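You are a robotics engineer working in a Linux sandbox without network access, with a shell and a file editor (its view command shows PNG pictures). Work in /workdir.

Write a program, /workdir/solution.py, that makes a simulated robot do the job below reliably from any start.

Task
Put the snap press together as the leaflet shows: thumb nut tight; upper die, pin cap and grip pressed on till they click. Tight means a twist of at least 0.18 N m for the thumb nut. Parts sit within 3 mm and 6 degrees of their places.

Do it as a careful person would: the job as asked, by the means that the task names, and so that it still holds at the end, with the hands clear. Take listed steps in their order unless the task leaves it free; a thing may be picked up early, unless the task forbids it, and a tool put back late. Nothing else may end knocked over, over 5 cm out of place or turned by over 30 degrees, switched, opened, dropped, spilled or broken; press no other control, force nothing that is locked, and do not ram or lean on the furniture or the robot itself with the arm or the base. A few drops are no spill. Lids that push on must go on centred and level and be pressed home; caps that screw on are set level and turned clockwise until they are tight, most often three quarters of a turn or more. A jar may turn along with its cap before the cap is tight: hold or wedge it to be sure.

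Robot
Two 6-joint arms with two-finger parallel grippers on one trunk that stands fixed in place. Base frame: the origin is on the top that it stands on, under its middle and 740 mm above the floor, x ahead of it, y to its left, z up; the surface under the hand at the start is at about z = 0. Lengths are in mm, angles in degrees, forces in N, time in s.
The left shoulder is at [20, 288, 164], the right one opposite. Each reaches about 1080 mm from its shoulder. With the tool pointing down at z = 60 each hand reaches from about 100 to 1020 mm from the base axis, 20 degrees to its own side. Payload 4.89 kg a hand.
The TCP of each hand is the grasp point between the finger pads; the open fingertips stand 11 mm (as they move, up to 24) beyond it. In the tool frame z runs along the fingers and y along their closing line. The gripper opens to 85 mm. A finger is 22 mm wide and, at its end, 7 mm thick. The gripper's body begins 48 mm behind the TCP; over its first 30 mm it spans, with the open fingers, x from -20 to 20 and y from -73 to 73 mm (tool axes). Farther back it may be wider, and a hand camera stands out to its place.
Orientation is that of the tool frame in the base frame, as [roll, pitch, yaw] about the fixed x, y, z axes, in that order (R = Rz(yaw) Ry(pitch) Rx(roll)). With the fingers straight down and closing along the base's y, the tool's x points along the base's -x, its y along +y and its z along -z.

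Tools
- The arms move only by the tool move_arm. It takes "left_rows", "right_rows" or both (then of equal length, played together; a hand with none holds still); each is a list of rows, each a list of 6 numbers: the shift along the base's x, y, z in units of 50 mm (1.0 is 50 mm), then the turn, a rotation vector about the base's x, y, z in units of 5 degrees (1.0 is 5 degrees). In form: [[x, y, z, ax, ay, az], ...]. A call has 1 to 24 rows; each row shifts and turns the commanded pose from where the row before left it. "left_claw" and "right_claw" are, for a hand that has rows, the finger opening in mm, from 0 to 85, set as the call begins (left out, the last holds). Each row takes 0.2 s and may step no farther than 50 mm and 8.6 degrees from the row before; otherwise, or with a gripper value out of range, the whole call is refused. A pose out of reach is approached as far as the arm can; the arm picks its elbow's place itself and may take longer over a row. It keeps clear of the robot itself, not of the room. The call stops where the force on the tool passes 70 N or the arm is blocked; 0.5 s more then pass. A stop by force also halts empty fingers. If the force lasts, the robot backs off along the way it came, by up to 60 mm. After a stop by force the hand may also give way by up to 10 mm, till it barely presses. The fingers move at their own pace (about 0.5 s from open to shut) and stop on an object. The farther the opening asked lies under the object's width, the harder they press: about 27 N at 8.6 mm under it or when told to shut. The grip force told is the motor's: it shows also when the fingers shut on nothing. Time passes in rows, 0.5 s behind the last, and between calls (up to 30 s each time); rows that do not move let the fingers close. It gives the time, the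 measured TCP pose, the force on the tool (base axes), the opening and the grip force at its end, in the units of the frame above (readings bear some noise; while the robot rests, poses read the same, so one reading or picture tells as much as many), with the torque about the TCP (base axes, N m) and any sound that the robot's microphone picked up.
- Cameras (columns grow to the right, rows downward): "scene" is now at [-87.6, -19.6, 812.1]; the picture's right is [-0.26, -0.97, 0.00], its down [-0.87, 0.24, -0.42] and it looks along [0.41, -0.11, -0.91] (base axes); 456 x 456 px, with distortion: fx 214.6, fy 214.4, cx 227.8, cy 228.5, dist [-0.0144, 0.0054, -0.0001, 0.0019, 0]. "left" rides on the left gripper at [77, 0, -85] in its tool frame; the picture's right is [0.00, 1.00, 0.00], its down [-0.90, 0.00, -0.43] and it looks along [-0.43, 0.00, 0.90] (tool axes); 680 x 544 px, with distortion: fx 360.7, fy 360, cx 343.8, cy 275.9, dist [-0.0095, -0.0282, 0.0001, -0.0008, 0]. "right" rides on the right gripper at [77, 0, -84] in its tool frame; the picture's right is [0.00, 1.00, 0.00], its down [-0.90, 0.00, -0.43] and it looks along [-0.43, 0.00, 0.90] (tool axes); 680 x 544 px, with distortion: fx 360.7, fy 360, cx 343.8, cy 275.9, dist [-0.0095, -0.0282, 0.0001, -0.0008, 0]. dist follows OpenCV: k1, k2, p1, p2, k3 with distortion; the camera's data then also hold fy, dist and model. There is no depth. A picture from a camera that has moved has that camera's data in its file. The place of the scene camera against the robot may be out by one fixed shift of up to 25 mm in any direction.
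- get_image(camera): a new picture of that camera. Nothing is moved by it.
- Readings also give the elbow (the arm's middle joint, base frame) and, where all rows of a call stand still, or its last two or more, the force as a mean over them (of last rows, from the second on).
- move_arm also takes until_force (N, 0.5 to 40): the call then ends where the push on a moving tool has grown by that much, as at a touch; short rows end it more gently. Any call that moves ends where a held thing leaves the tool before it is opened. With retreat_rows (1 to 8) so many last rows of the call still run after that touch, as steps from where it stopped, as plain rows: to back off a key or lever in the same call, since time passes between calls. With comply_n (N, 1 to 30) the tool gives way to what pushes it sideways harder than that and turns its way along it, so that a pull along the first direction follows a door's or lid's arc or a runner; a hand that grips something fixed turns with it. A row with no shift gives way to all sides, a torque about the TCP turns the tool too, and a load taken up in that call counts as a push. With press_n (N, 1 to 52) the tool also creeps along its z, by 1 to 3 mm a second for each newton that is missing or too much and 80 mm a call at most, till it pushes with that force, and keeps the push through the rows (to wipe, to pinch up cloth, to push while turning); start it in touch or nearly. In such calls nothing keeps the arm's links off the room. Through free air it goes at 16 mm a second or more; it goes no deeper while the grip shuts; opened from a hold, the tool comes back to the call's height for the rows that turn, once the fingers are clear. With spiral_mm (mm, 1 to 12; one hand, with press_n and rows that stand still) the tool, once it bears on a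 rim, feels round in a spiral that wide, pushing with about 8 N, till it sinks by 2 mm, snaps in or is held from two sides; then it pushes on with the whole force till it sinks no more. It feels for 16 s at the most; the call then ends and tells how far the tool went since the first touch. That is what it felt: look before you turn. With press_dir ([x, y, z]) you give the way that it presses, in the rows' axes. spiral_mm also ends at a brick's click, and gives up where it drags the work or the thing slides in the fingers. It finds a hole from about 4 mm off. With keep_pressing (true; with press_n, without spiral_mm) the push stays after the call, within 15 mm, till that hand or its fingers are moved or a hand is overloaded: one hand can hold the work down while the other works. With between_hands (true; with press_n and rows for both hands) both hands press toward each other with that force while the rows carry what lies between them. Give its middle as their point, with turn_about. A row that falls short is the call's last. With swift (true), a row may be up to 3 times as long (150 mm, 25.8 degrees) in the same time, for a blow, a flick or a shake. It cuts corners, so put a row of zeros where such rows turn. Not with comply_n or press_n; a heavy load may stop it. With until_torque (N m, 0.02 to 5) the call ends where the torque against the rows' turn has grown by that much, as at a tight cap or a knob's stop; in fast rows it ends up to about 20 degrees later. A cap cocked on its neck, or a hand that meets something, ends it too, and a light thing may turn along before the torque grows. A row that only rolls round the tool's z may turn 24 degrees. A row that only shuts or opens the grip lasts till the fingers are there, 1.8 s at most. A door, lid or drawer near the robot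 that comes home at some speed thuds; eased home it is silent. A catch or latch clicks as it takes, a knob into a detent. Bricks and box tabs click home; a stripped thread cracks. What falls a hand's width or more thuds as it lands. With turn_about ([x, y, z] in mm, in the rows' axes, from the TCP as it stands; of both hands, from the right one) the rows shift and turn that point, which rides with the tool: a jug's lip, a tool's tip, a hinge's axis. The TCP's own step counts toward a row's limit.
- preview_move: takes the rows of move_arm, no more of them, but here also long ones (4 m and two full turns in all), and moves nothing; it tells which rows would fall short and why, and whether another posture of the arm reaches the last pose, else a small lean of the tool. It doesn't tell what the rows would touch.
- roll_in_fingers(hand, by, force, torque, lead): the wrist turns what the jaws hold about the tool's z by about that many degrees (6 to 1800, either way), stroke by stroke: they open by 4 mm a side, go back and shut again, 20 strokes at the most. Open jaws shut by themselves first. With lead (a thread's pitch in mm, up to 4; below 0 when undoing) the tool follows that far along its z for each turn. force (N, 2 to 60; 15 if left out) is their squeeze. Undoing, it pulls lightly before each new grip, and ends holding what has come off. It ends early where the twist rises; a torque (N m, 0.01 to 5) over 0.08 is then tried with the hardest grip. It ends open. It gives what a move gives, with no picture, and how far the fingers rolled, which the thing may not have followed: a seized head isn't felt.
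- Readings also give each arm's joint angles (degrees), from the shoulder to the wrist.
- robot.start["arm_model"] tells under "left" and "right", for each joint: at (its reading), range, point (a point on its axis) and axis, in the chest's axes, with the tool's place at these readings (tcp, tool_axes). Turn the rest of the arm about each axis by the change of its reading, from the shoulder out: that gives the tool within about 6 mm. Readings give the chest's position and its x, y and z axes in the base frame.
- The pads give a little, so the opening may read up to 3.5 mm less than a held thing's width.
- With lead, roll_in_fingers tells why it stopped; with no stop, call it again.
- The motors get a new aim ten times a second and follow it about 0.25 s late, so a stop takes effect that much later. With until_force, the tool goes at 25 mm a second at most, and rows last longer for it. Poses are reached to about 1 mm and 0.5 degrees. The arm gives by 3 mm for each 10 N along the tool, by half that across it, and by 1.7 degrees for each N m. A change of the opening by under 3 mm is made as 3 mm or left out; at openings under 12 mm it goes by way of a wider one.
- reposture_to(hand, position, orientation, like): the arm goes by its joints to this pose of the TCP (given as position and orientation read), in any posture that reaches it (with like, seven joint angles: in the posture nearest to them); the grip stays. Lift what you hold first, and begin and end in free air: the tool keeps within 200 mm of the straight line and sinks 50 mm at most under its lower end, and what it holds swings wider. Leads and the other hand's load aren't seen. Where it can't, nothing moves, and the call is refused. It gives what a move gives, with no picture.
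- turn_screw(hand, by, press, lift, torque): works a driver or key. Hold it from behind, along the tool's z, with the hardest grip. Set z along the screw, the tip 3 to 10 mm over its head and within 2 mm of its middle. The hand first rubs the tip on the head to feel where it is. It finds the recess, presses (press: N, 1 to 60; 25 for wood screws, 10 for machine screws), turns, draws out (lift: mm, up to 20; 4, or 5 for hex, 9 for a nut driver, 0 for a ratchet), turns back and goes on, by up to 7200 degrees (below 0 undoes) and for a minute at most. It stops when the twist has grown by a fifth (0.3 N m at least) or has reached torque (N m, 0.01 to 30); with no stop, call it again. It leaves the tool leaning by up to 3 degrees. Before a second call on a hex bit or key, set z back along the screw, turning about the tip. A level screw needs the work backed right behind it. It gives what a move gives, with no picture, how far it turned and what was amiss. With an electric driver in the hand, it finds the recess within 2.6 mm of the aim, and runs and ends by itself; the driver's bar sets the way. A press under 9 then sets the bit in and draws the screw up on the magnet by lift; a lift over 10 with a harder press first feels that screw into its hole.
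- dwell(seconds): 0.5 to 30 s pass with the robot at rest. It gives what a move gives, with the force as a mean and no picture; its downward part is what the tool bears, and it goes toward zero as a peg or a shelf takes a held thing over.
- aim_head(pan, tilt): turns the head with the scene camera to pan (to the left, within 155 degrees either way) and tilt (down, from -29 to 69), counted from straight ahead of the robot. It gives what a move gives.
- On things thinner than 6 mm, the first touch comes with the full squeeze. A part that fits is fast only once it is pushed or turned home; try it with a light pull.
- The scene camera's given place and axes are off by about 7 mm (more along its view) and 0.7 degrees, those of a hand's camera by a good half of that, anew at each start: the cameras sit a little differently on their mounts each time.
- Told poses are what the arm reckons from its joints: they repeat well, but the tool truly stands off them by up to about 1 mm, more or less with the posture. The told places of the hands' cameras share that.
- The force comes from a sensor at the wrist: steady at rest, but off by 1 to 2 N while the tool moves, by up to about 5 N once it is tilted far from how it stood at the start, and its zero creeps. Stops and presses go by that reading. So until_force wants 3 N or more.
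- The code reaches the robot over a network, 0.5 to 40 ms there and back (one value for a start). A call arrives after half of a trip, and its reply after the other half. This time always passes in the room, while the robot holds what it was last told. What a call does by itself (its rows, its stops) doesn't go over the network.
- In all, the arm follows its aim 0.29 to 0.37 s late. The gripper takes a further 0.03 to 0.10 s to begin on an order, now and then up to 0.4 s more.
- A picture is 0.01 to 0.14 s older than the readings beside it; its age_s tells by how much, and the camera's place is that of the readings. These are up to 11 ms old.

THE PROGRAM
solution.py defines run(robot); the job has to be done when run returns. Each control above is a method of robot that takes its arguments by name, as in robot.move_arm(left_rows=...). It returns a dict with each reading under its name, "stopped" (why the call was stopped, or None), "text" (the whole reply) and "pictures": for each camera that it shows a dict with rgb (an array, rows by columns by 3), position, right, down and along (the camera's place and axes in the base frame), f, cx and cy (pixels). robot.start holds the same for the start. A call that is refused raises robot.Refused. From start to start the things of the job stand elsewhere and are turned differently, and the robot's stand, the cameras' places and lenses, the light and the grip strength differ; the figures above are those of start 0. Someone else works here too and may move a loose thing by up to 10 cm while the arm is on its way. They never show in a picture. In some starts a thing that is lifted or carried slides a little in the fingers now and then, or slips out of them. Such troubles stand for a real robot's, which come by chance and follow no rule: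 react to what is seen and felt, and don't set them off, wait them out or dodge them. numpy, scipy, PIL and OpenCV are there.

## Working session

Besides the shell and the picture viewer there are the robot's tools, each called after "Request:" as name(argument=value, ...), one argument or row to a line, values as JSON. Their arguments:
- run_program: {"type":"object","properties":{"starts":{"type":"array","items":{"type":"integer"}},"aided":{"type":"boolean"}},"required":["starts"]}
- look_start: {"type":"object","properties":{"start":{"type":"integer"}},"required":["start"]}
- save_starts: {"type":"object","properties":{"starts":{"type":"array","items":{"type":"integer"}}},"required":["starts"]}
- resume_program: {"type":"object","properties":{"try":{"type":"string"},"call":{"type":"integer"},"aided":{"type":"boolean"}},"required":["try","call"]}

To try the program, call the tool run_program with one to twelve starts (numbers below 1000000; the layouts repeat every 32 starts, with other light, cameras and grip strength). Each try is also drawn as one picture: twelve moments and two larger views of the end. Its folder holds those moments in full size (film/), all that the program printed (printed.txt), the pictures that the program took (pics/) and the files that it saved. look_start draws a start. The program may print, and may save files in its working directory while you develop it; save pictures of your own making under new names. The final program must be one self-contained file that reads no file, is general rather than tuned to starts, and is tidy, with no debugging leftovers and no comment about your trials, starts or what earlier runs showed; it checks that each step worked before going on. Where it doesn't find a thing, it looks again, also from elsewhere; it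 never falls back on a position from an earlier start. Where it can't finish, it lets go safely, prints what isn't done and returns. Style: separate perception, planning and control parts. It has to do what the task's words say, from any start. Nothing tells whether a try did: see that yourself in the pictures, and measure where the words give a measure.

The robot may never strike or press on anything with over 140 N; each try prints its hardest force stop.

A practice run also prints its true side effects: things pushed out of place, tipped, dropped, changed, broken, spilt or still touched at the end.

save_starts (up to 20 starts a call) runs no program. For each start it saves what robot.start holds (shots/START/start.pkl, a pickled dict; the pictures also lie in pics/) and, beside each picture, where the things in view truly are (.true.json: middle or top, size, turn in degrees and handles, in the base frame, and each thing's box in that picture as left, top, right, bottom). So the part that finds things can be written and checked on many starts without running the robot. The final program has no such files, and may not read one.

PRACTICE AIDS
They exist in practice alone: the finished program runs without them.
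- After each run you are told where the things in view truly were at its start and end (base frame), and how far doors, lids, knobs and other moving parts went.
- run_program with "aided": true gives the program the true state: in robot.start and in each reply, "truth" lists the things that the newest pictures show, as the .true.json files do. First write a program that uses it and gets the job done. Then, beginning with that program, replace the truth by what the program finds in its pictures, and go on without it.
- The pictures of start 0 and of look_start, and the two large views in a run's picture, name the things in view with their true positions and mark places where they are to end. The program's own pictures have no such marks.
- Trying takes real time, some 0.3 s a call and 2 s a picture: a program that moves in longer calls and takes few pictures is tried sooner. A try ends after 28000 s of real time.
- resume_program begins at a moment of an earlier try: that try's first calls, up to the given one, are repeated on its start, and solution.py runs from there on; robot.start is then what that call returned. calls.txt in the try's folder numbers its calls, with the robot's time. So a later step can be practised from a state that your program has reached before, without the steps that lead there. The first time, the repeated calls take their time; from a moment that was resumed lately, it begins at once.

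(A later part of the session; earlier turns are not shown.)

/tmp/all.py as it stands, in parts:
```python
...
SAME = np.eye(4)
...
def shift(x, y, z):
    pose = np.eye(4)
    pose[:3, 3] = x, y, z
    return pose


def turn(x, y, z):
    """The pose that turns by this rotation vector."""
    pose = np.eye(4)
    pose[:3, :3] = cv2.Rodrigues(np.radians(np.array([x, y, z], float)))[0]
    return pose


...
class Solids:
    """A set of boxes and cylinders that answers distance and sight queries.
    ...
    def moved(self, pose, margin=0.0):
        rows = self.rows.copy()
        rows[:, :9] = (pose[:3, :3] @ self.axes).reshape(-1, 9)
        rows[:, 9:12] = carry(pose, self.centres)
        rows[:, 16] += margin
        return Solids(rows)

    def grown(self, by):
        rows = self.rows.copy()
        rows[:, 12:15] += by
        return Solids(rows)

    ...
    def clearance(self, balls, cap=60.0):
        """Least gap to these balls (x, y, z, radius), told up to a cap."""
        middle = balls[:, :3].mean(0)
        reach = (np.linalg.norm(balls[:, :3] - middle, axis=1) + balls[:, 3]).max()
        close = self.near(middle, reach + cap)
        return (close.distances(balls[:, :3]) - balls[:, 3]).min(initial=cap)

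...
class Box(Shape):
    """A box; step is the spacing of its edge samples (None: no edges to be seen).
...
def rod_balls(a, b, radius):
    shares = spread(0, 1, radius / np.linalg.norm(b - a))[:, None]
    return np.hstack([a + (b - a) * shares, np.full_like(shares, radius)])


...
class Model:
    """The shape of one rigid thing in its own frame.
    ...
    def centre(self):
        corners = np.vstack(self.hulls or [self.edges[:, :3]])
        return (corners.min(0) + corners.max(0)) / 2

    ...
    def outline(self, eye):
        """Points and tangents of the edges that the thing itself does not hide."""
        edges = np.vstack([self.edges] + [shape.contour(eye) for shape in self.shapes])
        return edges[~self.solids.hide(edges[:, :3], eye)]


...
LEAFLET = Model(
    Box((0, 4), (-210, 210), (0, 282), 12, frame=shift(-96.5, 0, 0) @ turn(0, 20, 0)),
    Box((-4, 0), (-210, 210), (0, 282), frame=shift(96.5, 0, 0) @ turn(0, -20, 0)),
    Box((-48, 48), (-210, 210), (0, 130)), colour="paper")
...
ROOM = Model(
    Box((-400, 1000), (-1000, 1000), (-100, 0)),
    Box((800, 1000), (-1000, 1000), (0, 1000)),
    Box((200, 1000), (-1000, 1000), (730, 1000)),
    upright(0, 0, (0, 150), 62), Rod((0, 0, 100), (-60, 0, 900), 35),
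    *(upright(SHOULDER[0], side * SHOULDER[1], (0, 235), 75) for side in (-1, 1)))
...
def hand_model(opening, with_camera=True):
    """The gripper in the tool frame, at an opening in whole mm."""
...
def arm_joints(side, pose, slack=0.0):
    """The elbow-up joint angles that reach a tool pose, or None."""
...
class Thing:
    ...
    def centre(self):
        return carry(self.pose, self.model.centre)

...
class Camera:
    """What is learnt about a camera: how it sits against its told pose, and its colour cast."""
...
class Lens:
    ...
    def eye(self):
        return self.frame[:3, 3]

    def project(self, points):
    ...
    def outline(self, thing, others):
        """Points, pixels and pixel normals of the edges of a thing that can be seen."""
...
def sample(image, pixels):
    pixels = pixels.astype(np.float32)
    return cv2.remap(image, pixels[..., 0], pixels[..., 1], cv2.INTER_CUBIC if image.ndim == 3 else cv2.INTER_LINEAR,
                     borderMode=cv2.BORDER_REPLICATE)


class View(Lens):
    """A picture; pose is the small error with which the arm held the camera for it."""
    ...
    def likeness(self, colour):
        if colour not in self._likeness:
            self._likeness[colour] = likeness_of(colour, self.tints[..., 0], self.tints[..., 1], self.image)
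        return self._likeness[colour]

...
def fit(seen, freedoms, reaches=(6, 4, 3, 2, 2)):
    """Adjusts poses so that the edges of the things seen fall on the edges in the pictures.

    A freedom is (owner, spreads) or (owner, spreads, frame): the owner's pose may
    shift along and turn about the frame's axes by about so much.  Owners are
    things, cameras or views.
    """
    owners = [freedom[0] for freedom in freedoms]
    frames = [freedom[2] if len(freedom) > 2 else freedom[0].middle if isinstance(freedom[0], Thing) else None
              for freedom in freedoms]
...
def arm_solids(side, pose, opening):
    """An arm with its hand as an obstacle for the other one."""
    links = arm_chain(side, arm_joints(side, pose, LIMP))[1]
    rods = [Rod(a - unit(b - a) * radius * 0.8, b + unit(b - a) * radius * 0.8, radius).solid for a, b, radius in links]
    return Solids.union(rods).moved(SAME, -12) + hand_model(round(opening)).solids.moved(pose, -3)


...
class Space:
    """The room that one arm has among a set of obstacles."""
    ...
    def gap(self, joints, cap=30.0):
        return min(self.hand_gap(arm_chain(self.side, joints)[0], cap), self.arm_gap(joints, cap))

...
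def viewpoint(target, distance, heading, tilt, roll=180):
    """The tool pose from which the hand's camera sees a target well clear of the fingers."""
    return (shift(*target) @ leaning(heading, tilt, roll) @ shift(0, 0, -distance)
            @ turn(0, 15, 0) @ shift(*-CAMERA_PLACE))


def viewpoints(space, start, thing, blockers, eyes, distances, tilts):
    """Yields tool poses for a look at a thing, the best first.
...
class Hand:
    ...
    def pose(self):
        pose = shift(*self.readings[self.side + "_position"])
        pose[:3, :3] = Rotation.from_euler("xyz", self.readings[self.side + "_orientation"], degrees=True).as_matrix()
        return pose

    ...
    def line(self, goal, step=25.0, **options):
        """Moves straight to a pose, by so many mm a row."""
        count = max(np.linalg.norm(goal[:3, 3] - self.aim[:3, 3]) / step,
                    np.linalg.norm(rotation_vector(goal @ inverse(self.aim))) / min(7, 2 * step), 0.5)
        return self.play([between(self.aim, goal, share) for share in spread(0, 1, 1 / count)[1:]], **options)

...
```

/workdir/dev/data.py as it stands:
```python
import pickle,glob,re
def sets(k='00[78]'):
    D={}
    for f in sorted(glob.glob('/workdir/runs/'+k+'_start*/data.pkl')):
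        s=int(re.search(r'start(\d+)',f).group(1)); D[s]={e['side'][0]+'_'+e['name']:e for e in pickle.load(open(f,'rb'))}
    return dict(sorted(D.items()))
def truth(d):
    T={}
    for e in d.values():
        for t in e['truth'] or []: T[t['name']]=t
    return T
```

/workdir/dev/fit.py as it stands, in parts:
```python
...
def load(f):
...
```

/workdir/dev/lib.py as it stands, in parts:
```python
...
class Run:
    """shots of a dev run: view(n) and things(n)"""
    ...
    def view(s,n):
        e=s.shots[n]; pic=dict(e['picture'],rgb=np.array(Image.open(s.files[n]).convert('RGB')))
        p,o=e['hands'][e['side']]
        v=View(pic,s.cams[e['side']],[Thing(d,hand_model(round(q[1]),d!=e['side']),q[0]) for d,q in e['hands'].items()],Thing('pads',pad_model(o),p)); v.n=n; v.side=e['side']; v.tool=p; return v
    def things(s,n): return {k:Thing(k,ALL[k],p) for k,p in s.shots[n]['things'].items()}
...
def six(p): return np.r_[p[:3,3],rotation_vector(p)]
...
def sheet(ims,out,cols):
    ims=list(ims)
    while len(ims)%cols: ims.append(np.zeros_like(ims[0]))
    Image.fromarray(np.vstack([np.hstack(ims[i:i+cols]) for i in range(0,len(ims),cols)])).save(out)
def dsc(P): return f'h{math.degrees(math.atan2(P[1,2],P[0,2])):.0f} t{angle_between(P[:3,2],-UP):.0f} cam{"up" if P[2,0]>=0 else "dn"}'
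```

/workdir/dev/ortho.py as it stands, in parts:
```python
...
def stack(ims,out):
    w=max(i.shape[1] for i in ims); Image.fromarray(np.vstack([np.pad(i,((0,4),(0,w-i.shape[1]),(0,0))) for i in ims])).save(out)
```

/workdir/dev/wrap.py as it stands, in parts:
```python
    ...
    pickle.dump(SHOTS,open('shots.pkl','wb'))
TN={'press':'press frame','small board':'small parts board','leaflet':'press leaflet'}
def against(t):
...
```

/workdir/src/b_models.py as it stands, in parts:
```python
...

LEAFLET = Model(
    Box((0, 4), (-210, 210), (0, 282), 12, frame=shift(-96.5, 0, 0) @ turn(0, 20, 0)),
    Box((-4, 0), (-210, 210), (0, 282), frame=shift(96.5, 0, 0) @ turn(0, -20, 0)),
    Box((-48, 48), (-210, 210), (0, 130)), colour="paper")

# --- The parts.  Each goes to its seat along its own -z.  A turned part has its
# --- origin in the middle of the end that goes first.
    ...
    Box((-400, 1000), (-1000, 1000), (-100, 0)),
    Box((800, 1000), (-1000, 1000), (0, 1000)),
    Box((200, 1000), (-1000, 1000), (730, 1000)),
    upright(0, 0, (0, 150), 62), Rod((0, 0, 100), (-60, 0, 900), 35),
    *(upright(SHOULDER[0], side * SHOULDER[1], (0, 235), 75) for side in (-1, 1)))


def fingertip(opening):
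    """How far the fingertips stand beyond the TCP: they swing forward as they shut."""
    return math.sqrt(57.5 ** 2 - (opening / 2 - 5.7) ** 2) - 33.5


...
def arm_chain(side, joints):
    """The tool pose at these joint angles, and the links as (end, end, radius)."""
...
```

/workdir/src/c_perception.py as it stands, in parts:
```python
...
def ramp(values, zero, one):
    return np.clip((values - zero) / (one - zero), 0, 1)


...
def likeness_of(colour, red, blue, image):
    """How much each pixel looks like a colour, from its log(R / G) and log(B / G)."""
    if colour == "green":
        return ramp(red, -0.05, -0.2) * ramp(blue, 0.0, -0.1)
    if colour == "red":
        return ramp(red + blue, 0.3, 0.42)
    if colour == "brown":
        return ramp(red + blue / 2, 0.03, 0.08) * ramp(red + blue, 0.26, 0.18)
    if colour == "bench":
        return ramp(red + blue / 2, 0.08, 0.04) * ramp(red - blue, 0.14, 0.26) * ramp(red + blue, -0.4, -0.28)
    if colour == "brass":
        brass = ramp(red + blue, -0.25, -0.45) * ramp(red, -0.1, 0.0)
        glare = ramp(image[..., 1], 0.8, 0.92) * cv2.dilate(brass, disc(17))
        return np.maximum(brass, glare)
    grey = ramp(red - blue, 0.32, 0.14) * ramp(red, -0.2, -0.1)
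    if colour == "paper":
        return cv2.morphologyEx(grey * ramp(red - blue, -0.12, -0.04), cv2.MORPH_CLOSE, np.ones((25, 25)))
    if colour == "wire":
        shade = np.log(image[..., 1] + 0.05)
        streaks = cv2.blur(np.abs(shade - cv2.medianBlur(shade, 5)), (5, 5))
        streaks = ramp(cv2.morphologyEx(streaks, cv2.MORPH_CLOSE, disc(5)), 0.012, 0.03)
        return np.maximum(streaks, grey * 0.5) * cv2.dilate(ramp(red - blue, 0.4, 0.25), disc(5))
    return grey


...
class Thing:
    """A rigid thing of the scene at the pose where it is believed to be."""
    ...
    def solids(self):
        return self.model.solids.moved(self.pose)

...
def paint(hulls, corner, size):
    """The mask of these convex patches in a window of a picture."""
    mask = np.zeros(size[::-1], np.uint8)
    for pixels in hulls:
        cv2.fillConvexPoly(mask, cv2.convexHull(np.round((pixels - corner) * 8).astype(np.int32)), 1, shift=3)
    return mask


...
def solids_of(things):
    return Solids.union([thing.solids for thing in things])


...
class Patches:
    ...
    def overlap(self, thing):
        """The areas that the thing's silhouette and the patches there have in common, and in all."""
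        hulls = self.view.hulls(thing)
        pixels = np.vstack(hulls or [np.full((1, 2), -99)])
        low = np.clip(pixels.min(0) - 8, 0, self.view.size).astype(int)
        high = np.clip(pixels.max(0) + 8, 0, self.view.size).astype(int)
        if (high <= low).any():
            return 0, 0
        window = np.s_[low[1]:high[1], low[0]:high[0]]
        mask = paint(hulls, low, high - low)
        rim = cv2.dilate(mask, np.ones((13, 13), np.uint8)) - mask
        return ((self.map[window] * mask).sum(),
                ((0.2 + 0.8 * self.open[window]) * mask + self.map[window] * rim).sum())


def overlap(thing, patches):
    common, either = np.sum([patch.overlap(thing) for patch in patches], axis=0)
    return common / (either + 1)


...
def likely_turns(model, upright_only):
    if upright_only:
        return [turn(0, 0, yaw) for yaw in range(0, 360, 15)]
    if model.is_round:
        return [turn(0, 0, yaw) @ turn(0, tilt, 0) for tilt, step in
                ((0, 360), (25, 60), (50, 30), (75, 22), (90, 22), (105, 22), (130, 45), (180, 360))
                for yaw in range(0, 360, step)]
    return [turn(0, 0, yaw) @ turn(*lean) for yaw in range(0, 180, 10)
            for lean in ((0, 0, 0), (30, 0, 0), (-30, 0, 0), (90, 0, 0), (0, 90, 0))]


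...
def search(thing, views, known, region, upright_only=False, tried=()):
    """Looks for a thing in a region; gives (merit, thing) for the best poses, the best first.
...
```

View /tmp/o.png

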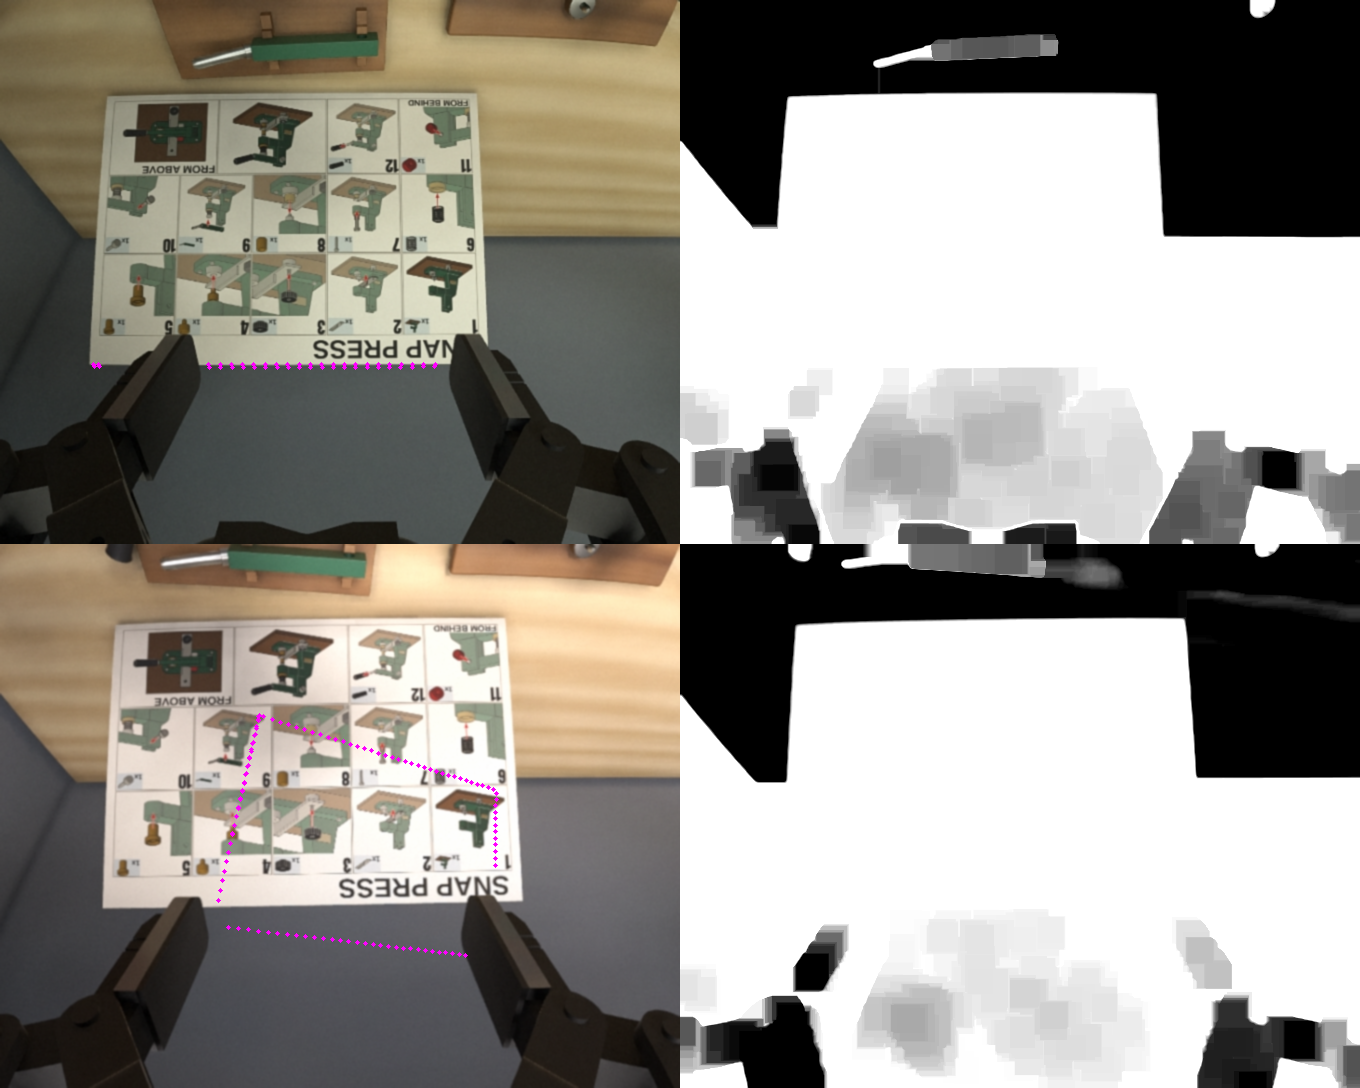

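```bash
cd /workdir; tail -3 runs/011_start5/calls.txt | cut -c1-1500; ls runs/011_start5/film
```

```text
40 83.3 s move_arm
41 83.3 s get_image
42 87.6 s move_arm
00_0s.png
01_7s.png
02_13s.png
03_19s.png
04_26s.png
05_33s.png
06_33s.png
07_39s.png
08_47s.png
09_82s.png
10_88s.png
11_88s.png
```

View /workdir/runs/011_start5/film.png

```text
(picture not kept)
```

```bash
cd /workdir; python3 - <<'EOF'
s=open('src/c_perception.py').read()
s=s.replace('''        return cv2.morphologyEx(grey * ramp(red - blue, -0.12, -0.04), cv2.MORPH_CLOSE, np.ones((25, 25)))
''','''        bright = ramp(image[..., 1] / np.percentile(image[..., 1], 90), 0.66, 0.76).astype(np.float32)
        return cv2.morphologyEx(grey * bright, cv2.MORPH_CLOSE, np.ones((41, 41)))
''')
s=s.replace('''        return [turn(0, 0, yaw) for yaw in range(0, 360, 15)]''','''        return [turn(0, 0, yaw) for yaw in (range(-30, 31, 10) if model is LEAFLET else range(0, 360, 15))]''')
open('src/c_perception.py','w').write(s)
EOF
cat > /tmp/t11.py <<'EOF'
exec(open('/workdir/dev/lib.py').read())
R=Run('011_start5'); T=R.things(41); v=R.view(41)
sp=Space('right',ROOM.solids+solids_of(T.values()),85)
P=next(viewpoints(sp,v.tool,T['edge guide'],solids_of(t for n,t in T.items() if n!='edge guide').grown(-1),[v.eye],(210,260),(40,25)))
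print(P[:3,3],dsc(P)); j=arm_joints('right',P)
print('gap to true leaflet',Space('right',LEAFLET.solids.moved(shift(585,-240,0)),85).gap(j),'to room',Space('right',ROOM.solids,85).gap(j,100))
for k,n in(('011_start5',38),('011_start35',37)):
    R=Run(k); T=R.things(n); v=R.view(n)
    for vs in ([v],[R.view(m) for m in R.shots if m<=n]):
        r=search(Thing('leaflet',LEAFLET,SAME),vs,list(T.values()),((480,700),(-560,420),(131.8,131.8)),True); print([(round(m,2),six(t.pose)[[0,1,5]]) for m,t in r[:3]])
EOF
python3 /tmp/t11.py
```

```text
[ 413.41 -350.43   77.56] h120 t55 camup
gap to true leaflet 14.24663245760172 to room 62.41958442821799
[(np.float32(0.62), array([ 641.78, -233.84,    0.82])), (np.float32(0.61), array([ 641.73, -230.19,    0.83])), (np.float32(0.61), array([ 641.73, -230.26,    0.83]))]
[(np.float32(0.49), array([ 646.34, -280.11,   12.92])), (np.float32(0.48), array([ 650.21, -231.26,    5.73])), (np.float32(0.48), array([ 650.01, -280.59,   11.67]))]
[(np.float32(0.62), array([ 636.51, -212.7 ,    1.57])), (np.float32(0.62), array([ 636.5 , -212.33,    1.57])), (np.float32(0.61), array([ 636.5 , -210.54,    1.56]))]
[(np.float32(0.56), array([ 637.86, -254.67,    1.76])), (np.float32(0.56), array([ 637.67, -251.97,    1.62])), (np.float32(0.47), array([ 634.69, -299.28,   24.64]))]
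```

```bash
cd /workdir; cat > /tmp/t11.py <<'EOF'
exec(open('/workdir/dev/lib.py').read())
R=Run('011_start5'); ims=[]
t=Thing('l',LEAFLET,shift(585,-240,0))
for n in (38,41,5):
    v=R.view(n); im=(v.image*255).astype(np.uint8).copy()
    for q in v.outline(t,Solids())[1]: cv2.circle(im,tuple(np.round(q).astype(int)),2,(255,0,255),-1)
    ims+=[im]
ims.append(np.dstack([(R.view(38).likeness('paper')*255).astype(np.uint8)]*3))
sheet(ims,'/tmp/o.png',2); print(LEAFLET.centre)
EOF
python3 /tmp/t11.py
```

```text
[  0.     0.   131.81]
```

View /tmp/o.png

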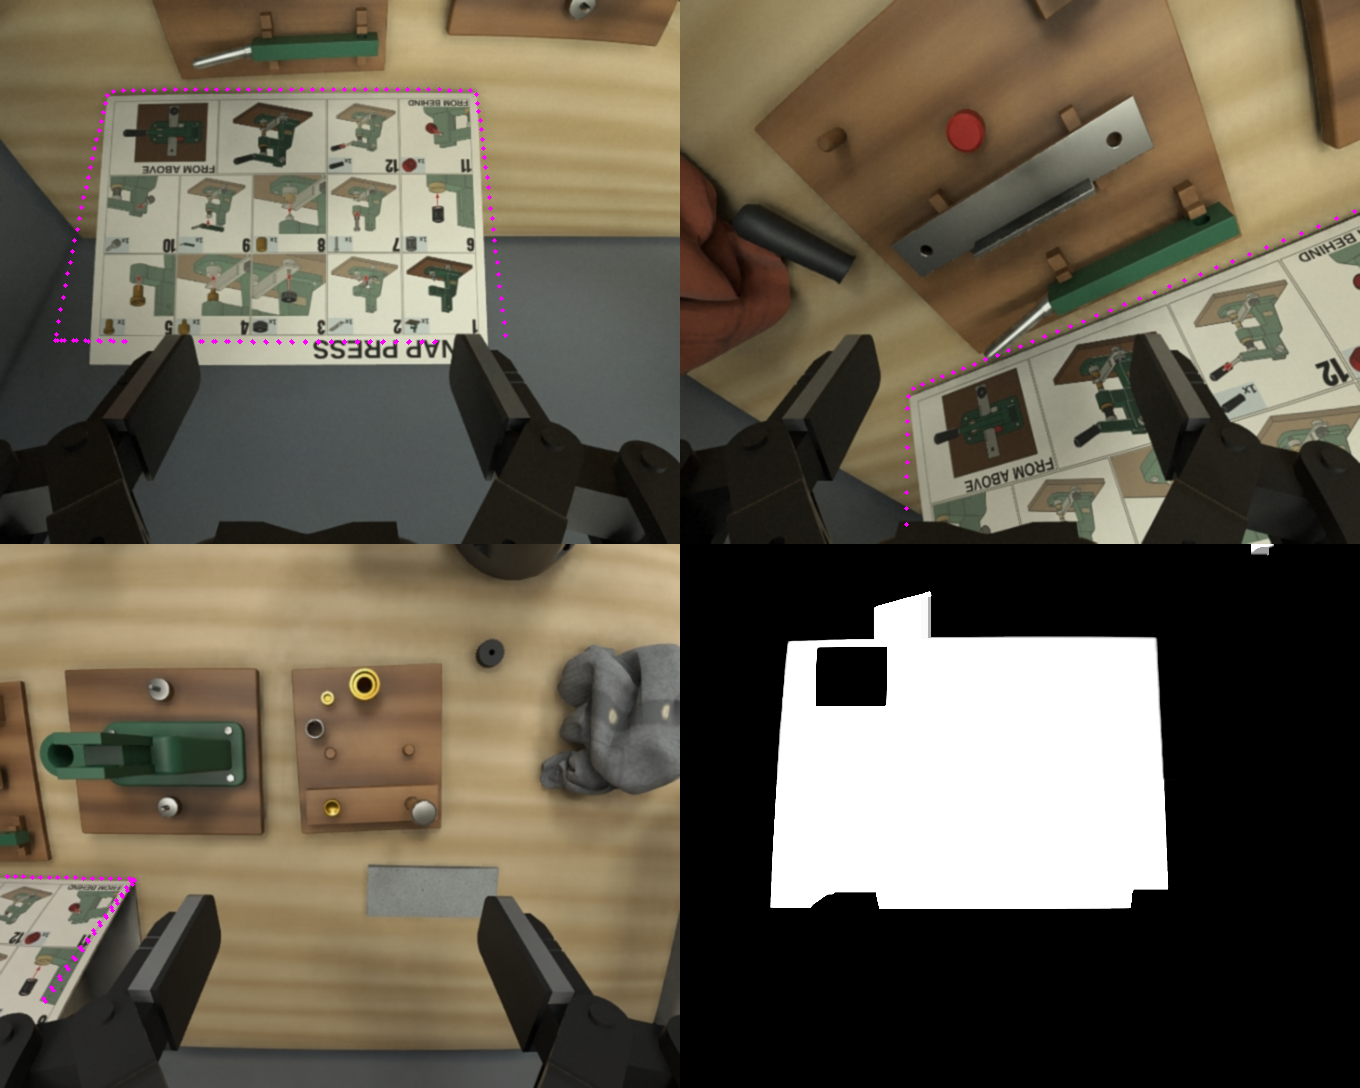

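```bash
cd /workdir; python3 - <<'EOF'
s=open('src/b_models.py').read()
a=s.index('LEAFLET = Model('); b=s.index('# --- The parts.')
s=s[:a]+'''LEAFLET = Model(
    Box((0, 4), (-210, 210), (0, 297), 12, frame=shift(-96.5, 0, 0) @ turn(0, 27, 0)), colour="paper",
    trim=(Box((38, 96.5), (-210, 210), (0, 265)), Box((-25, 38), (-210, 210), (0, 135))))

'''+s[b:]
open('src/b_models.py','w').write(s)
EOF
cat > /tmp/t11.py <<'EOF'
exec(open('/workdir/dev/lib.py').read())
R=Run('011_start5'); T=R.things(41); v=R.view(41)
P=viewpoint(T['edge guide'].centre,210,120,40); print(P[:3,3],dsc(P)); j=arm_joints('right',P); j0=arm_joints('right',v.tool)
for s in np.linspace(.7,1,7):
    q=j0+(j-j0)*s; pose,links=arm_chain('right',q); L=LEAFLET.solids.moved(shift(585,-240,0))
    print(pose[:3,3],[round(L.clearance(rod_balls(*l),200)) for l in links],[round(ROOM.solids.clearance(rod_balls(*l),200)) for l in links], [ (l[0].round(),l[1].round()) for l in links[2:4]] if s>.99 else '')
for k,n in(('011_start5',38),('011_start35',37)):
    R=Run(k); T=R.things(n); v=R.view(n)
    for vs in ([v],[R.view(m) for m in R.shots if m<=n]):
        r=search(Thing('leaflet',LEAFLET,SAME),vs,list(T.values()),((450,650),(-560,420),(LEAFLET.centre[2],)*2),True); print([(round(m,2),six(t.pose)[[0,1,5]]) for m,t in r[:3]])
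EOF
python3 /tmp/t11.py
```

```text
[ 373.29 -280.93  144.89] h120 t25 camdn
[ 365.36 -274.53  137.17] [200, 200, 200, 200, 186, 173] [1, 173, 162, 169, 186, 200] 
[ 366.32 -275.53  137.95] [200, 200, 200, 200, 181, 170] [1, 172, 164, 172, 188, 200] 
[ 367.41 -276.55  138.93] [200, 200, 200, 200, 177, 167] [1, 170, 166, 175, 191, 200] 
[ 368.65 -277.59  140.12] [200, 200, 200, 200, 173, 164] [1, 169, 168, 177, 194, 200] 
[ 370.03 -278.66  141.52] [200, 200, 200, 200, 169, 162] [1, 168, 170, 180, 197, 200] 
[ 371.58 -279.77  143.11] [200, 200, 200, 200, 166, 159] [1, 168, 172, 183, 199, 200] 
[ 373.29 -280.93  144.89] [200, 200, 200, 200, 162, 157] [1, 167, 174, 185, 200, 200] [(array([ -35., -390.,  577.]), array([ 302., -471.,  395.])), (array([ 298., -487.,  395.]), array([ 332., -347.,  395.]))]
[(np.float32(0.58), array([ 610.42, -264.13,    7.14])), (np.float32(0.52), array([ 619.69, -228.16,   -1.82])), (np.float32(0.51), array([ 609.26, -234.11,    1.15]))]
[(np.float32(0.47), array([ 643.48, -299.97,   16.46])), (np.float32(0.46), array([ 645.04, -301.25,   16.82])), (np.float32(0.46), array([ 638.36, -302.05,   16.43]))]
[(np.float32(0.53), array([ 643.03, -192.43,   -1.94])), (np.float32(0.53), array([ 596.79, -212.3 ,   -1.8 ])), (np.float32(0.52), array([ 625.01, -199.94,   -2.08]))]
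[(np.float32(0.51), array([ 646.92, -225.77,    3.28])), (np.float32(0.47), array([ 614.67, -207.36,   12.63])), (np.float32(0.46), array([ 626.76, -211.28,   11.35]))]
```

```bash
cd /workdir; python3 - <<'EOF'
s=open('src/c_perception.py').read()
a=s.index('        low = np.clip(pixels.min(0) - 8'); b=s.index('def overlap(thing, patches)')
s=s[:a]+'''        border = int(np.clip(0.15 * np.ptp(pixels, axis=0).min(), 6, 40))
        low = np.clip(pixels.min(0) - border - 2, 0, self.view.size).astype(int)
        high = np.clip(pixels.max(0) + border + 2, 0, self.view.size).astype(int)
        if (high <= low).any():
            return 0, 0
        window = np.s_[low[1]:high[1], low[0]:high[0]]
        mask = paint(hulls, low, high - low)
        rim = cv2.dilate(mask, np.ones((2 * border + 1,) * 2, np.uint8)) - mask
        return ((self.map[window] * mask).sum(),
                ((0.2 + 0.8 * self.open[window]) * mask + self.map[window] * rim).sum())


'''+s[b:]
open('src/c_perception.py','w').write(s)
EOF
sed -i 's/210,120,40)/210,120,40,0)/' /tmp/t11.py; python3 /tmp/t11.py
```

```text
[ 413.41 -350.43   77.56] h120 t55 camup
[ 389.01 -316.85   82.29] [200, 200, 200, 169, 63, 74] [1, 96, 131, 200, 200, 165] 
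[ 392.25 -321.6    80.82] [200, 200, 200, 158, 54, 64] [1, 91, 125, 200, 200, 158] 
[ 395.81 -326.61   79.67] [200, 200, 200, 147, 45, 56] [1, 87, 120, 200, 200, 151] 
[ 399.72 -331.94   78.81] [200, 200, 200, 137, 40, 50] [1, 86, 116, 200, 191, 144] 
[ 403.97 -337.65   78.2 ] [200, 200, 200, 128, 39, 45] [1, 87, 114, 200, 180, 137] 
[ 408.53 -343.8    77.79] [200, 200, 200, 121, 43, 42] [1, 90, 113, 200, 170, 130] 
[ 413.41 -350.43   77.56] [200, 200, 200, 116, 52, 39] [1, 93, 113, 200, 159, 122] [(array([ 157., -467.,  575.]), array([ 395., -602.,  294.])), (array([ 387., -616.,  294.]), array([ 458., -491.,  294.]))]
[(np.float32(0.69), array([ 589.74, -240.32,    0.35])), (np.float32(0.69), array([ 589.74, -240.37,    0.35])), (np.float32(0.69), array([ 589.74, -240.42,    0.35]))]
[(np.float32(0.7), array([ 590.48, -239.18,   -0.27])), (np.float32(0.7), array([ 590.49, -239.17,   -0.27])), (np.float32(0.7), array([ 590.49, -239.17,   -0.27]))]
[(np.float32(0.68), array([ 576.43, -223.4 ,    0.27])), (np.float32(0.68), array([ 576.43, -223.48,    0.28])), (np.float32(0.68), array([ 576.42, -223.51,    0.27]))]
[(np.float32(0.67), array([ 576.48, -219.43,    0.34])), (np.float32(0.67), array([ 576.48, -219.45,    0.34])), (np.float32(0.67), array([ 576.48, -219.53,    0.34]))]
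```

```bash
cd /workdir; cat > /tmp/t12.py <<'EOF'
exec(open('/workdir/dev/lib.py').read())
R=Run('011_start5'); T=R.things(41); v=R.view(41); st=pickle.load(open(R.dir+'/state38.pkl','rb'))
def back(v,px,z=0):
    d=v.frame[:3,:3]@np.r_[(np.array(px)-v.middle)/v.focal,1]; return v.eye+d*(z-v.eye[2])/d[2]
w=R.view(38); print(back(w,(75,237)),back(w,(2,142)),back(w,(670,237)))
print(v.tool[:3,3],dsc(v.tool),arm_joints('right',v.tool))
e=R.shots[41]['hands']['left']
obs=ROOM.solids+Solids(st['clutter'])+solids_of(t for n,t in T.items() if n!='leaflet')+arm_solids('left',*e)
sp=Space('right',obs,85)
for P in itertools.islice(viewpoints(sp,v.tool,T['edge guide'],solids_of(t for n,t in T.items() if n not in('edge guide','leaflet')).grown(-1)+Solids(st['clutter']),[v.eye],(210,260),(40,25)),4):
    print(P[:3,3],dsc(P),arm_joints('right',P))
    L=LEAFLET.solids.moved(shift(590,-240,0)); pose,links=arm_chain('right',arm_joints('right',P)); print([round(L.clearance(rod_balls(*l),200)) for l in links])
import json; print(json.load(open(R.dir+'/pics/'+sorted(os.listdir(R.dir+'/pics'))[-2])))
EOF
python3 /tmp/t12.py; ls runs/011_start5/pics | tail -4
```

```text
[ 742.73 -634.79    0.  ] [ 559.33 -617.34    0.  ] [739.87 375.43   0.  ]
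[ 360.2 -257.   148.9] h-30 t10 camdn [ 10.54 -20.81 139.48 126.56  96.8   39.98]
[ 413.41 -350.43   77.56] h120 t55 camup [-29.5   14.7  121.12  84.92  65.44  18.67]
[200, 200, 200, 120, 55, 43]
[ 387.   -361.37   77.56] h105 t55 camup [-38.87   7.14 131.4   89.46  61.12  22.72]
[200, 200, 200, 185, 126, 99]
[ 424.48 -321.41  104.23] h135 t40 camup [-17.78   8.32 118.54  90.13  72.9   21.51]
[200, 200, 190, 140, 35, 45]
[ 439.27 -302.13  104.23] h150 t40 camup [-10.6   13.45 111.69  86.79  77.67  15.09]
[200, 200, 134, 107, 0, 11]
{'position': [283.4, -211.2, 218.3], 'right': [0.4971, 0.8677, -0.0034], 'down': [0.7042, -0.4011, 0.5858], 'along': [0.5069, -0.2936, -0.8105], 'f': 360.7, 'cx': 343.8, 'cy': 275.9, 'fy': 360.0, 'dist': [-0.0095, -0.0282, 0.0001, -0.0008, 0], 'model': 'radial', 'age_s': 0.123}
045_right.json
045_right.png
049_right.json
049_right.png
```

View /workdir/runs/011_start5/film/11_88s.png

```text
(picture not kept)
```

```bash
cd /workdir; cat > /tmp/t13.py <<'EOF'
exec(open('/workdir/dev/lib.py').read())
sys.path.insert(0,'/workdir'); import tr
ims=[]
ys=np.arange(1100,-1100,-5.); xs=np.arange(900,-200,-5.)
G=np.stack(np.meshgrid(xs,ys,[0.],indexing='ij'),-1)[:,:,0]
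for s in map(int,sys.argv[1:]):
    st=pickle.load(open(f'shots/{s}/start.pkl','rb')); p=st['pictures']['scene']; y0=tr.things(s)['press frame']['centre'][1]
    v=View(p,Camera(),[Thing('h',hand_model(85),shift(0,0,-999))],None)
    im=(255*np.clip(sample(v.image,v.project(G)),0,1)**.7).astype(np.uint8)
    for y in range(-1000,1001,100): cv2.line(im,(int((1100-y)/5),0),(int((1100-y)/5),6 if y%500 else 14),(255,255,0))
    for y in (y0-655,y0+660): cv2.line(im,(int((1100-y)/5),20),(int((1100-y)/5),200),(255,0,255))
    cv2.line(im,(0,32),(440,32),(0,255,255))
    cv2.putText(im,f'{s} y0={y0}',(3,214),0,.45,(0,255,255)); ims.append(im)
sheet(ims,'/tmp/o.png',4)
EOF
python3 /tmp/t13.py $(seq 0 19)
```

```text
(no output)
```

View /tmp/o.png

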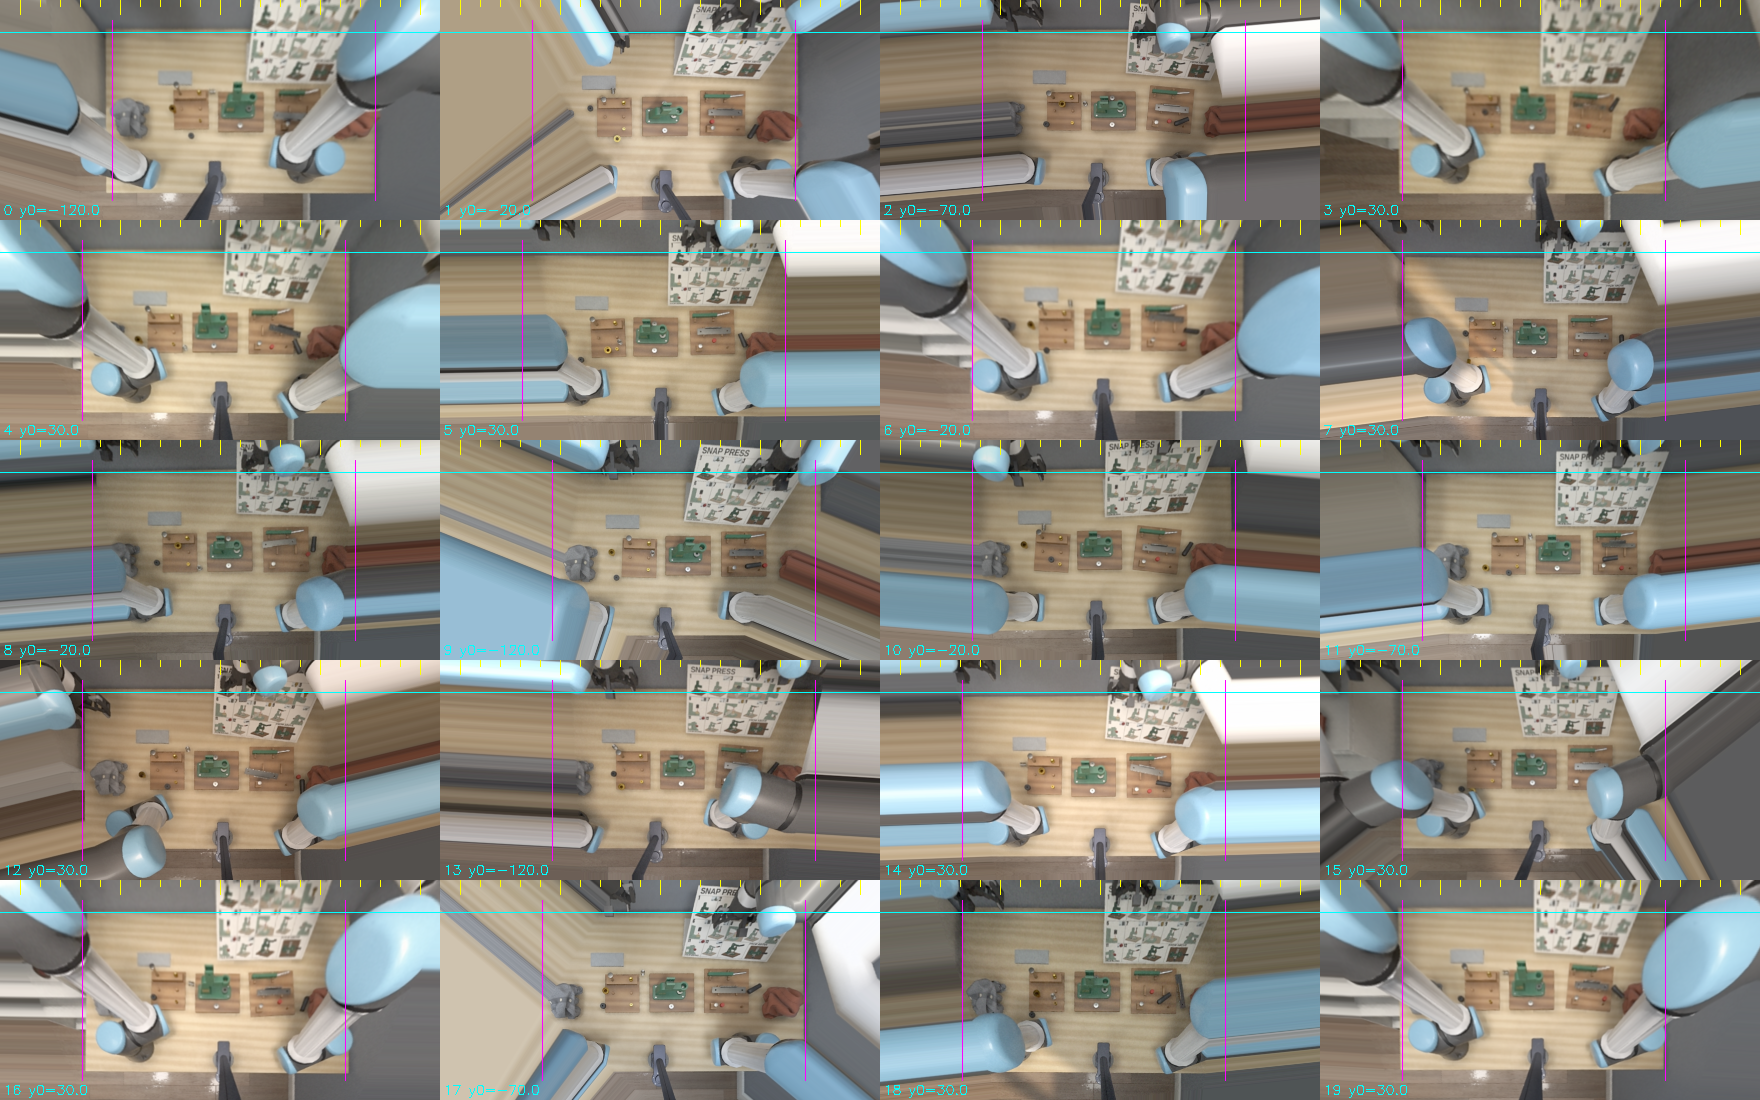

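```bash
cd /workdir; python3 - <<'EOF'
s=open('src/b_models.py').read()
s=s.replace("Box((800, 1000), (-1000, 1000), (0, 1000)),","Box((735, 1000), (-1000, 1000), (0, 1000)),")
s=s.replace('''def fingertip(opening):''','''# What stands at the two ends of the bench, in whose middle the press is.
BENCH_ENDS = Model(Box((-500, 700), (-1200, -650), (0, 1000)), Box((-130, 700), (655, 1200), (0, 1000)))


def fingertip(opening):''').replace("for side in (-1, 1)))\n\n\n# What stands","for side in (-1, 1)))\n\n# What stands")
open('src/b_models.py','w').write(s)
EOF
cat > /tmp/t14.py <<'EOF'
exec(open('/workdir/dev/lib.py').read())
R=Run('011_start35'); ims=[]
for n in (8,25,28,31):
    v=R.view(n); ims.append((v.image*255).astype(np.uint8))
ims+=[np.dstack([(R.view(n).likeness('grey')*255).astype(np.uint8)]*3) for n in (8,25)]
sheet([ims[i] for i in (0,1,2,4,5,3)],'/tmp/o.png',3)
EOF
python3 /tmp/t14.py
```

```text
(no output)
```

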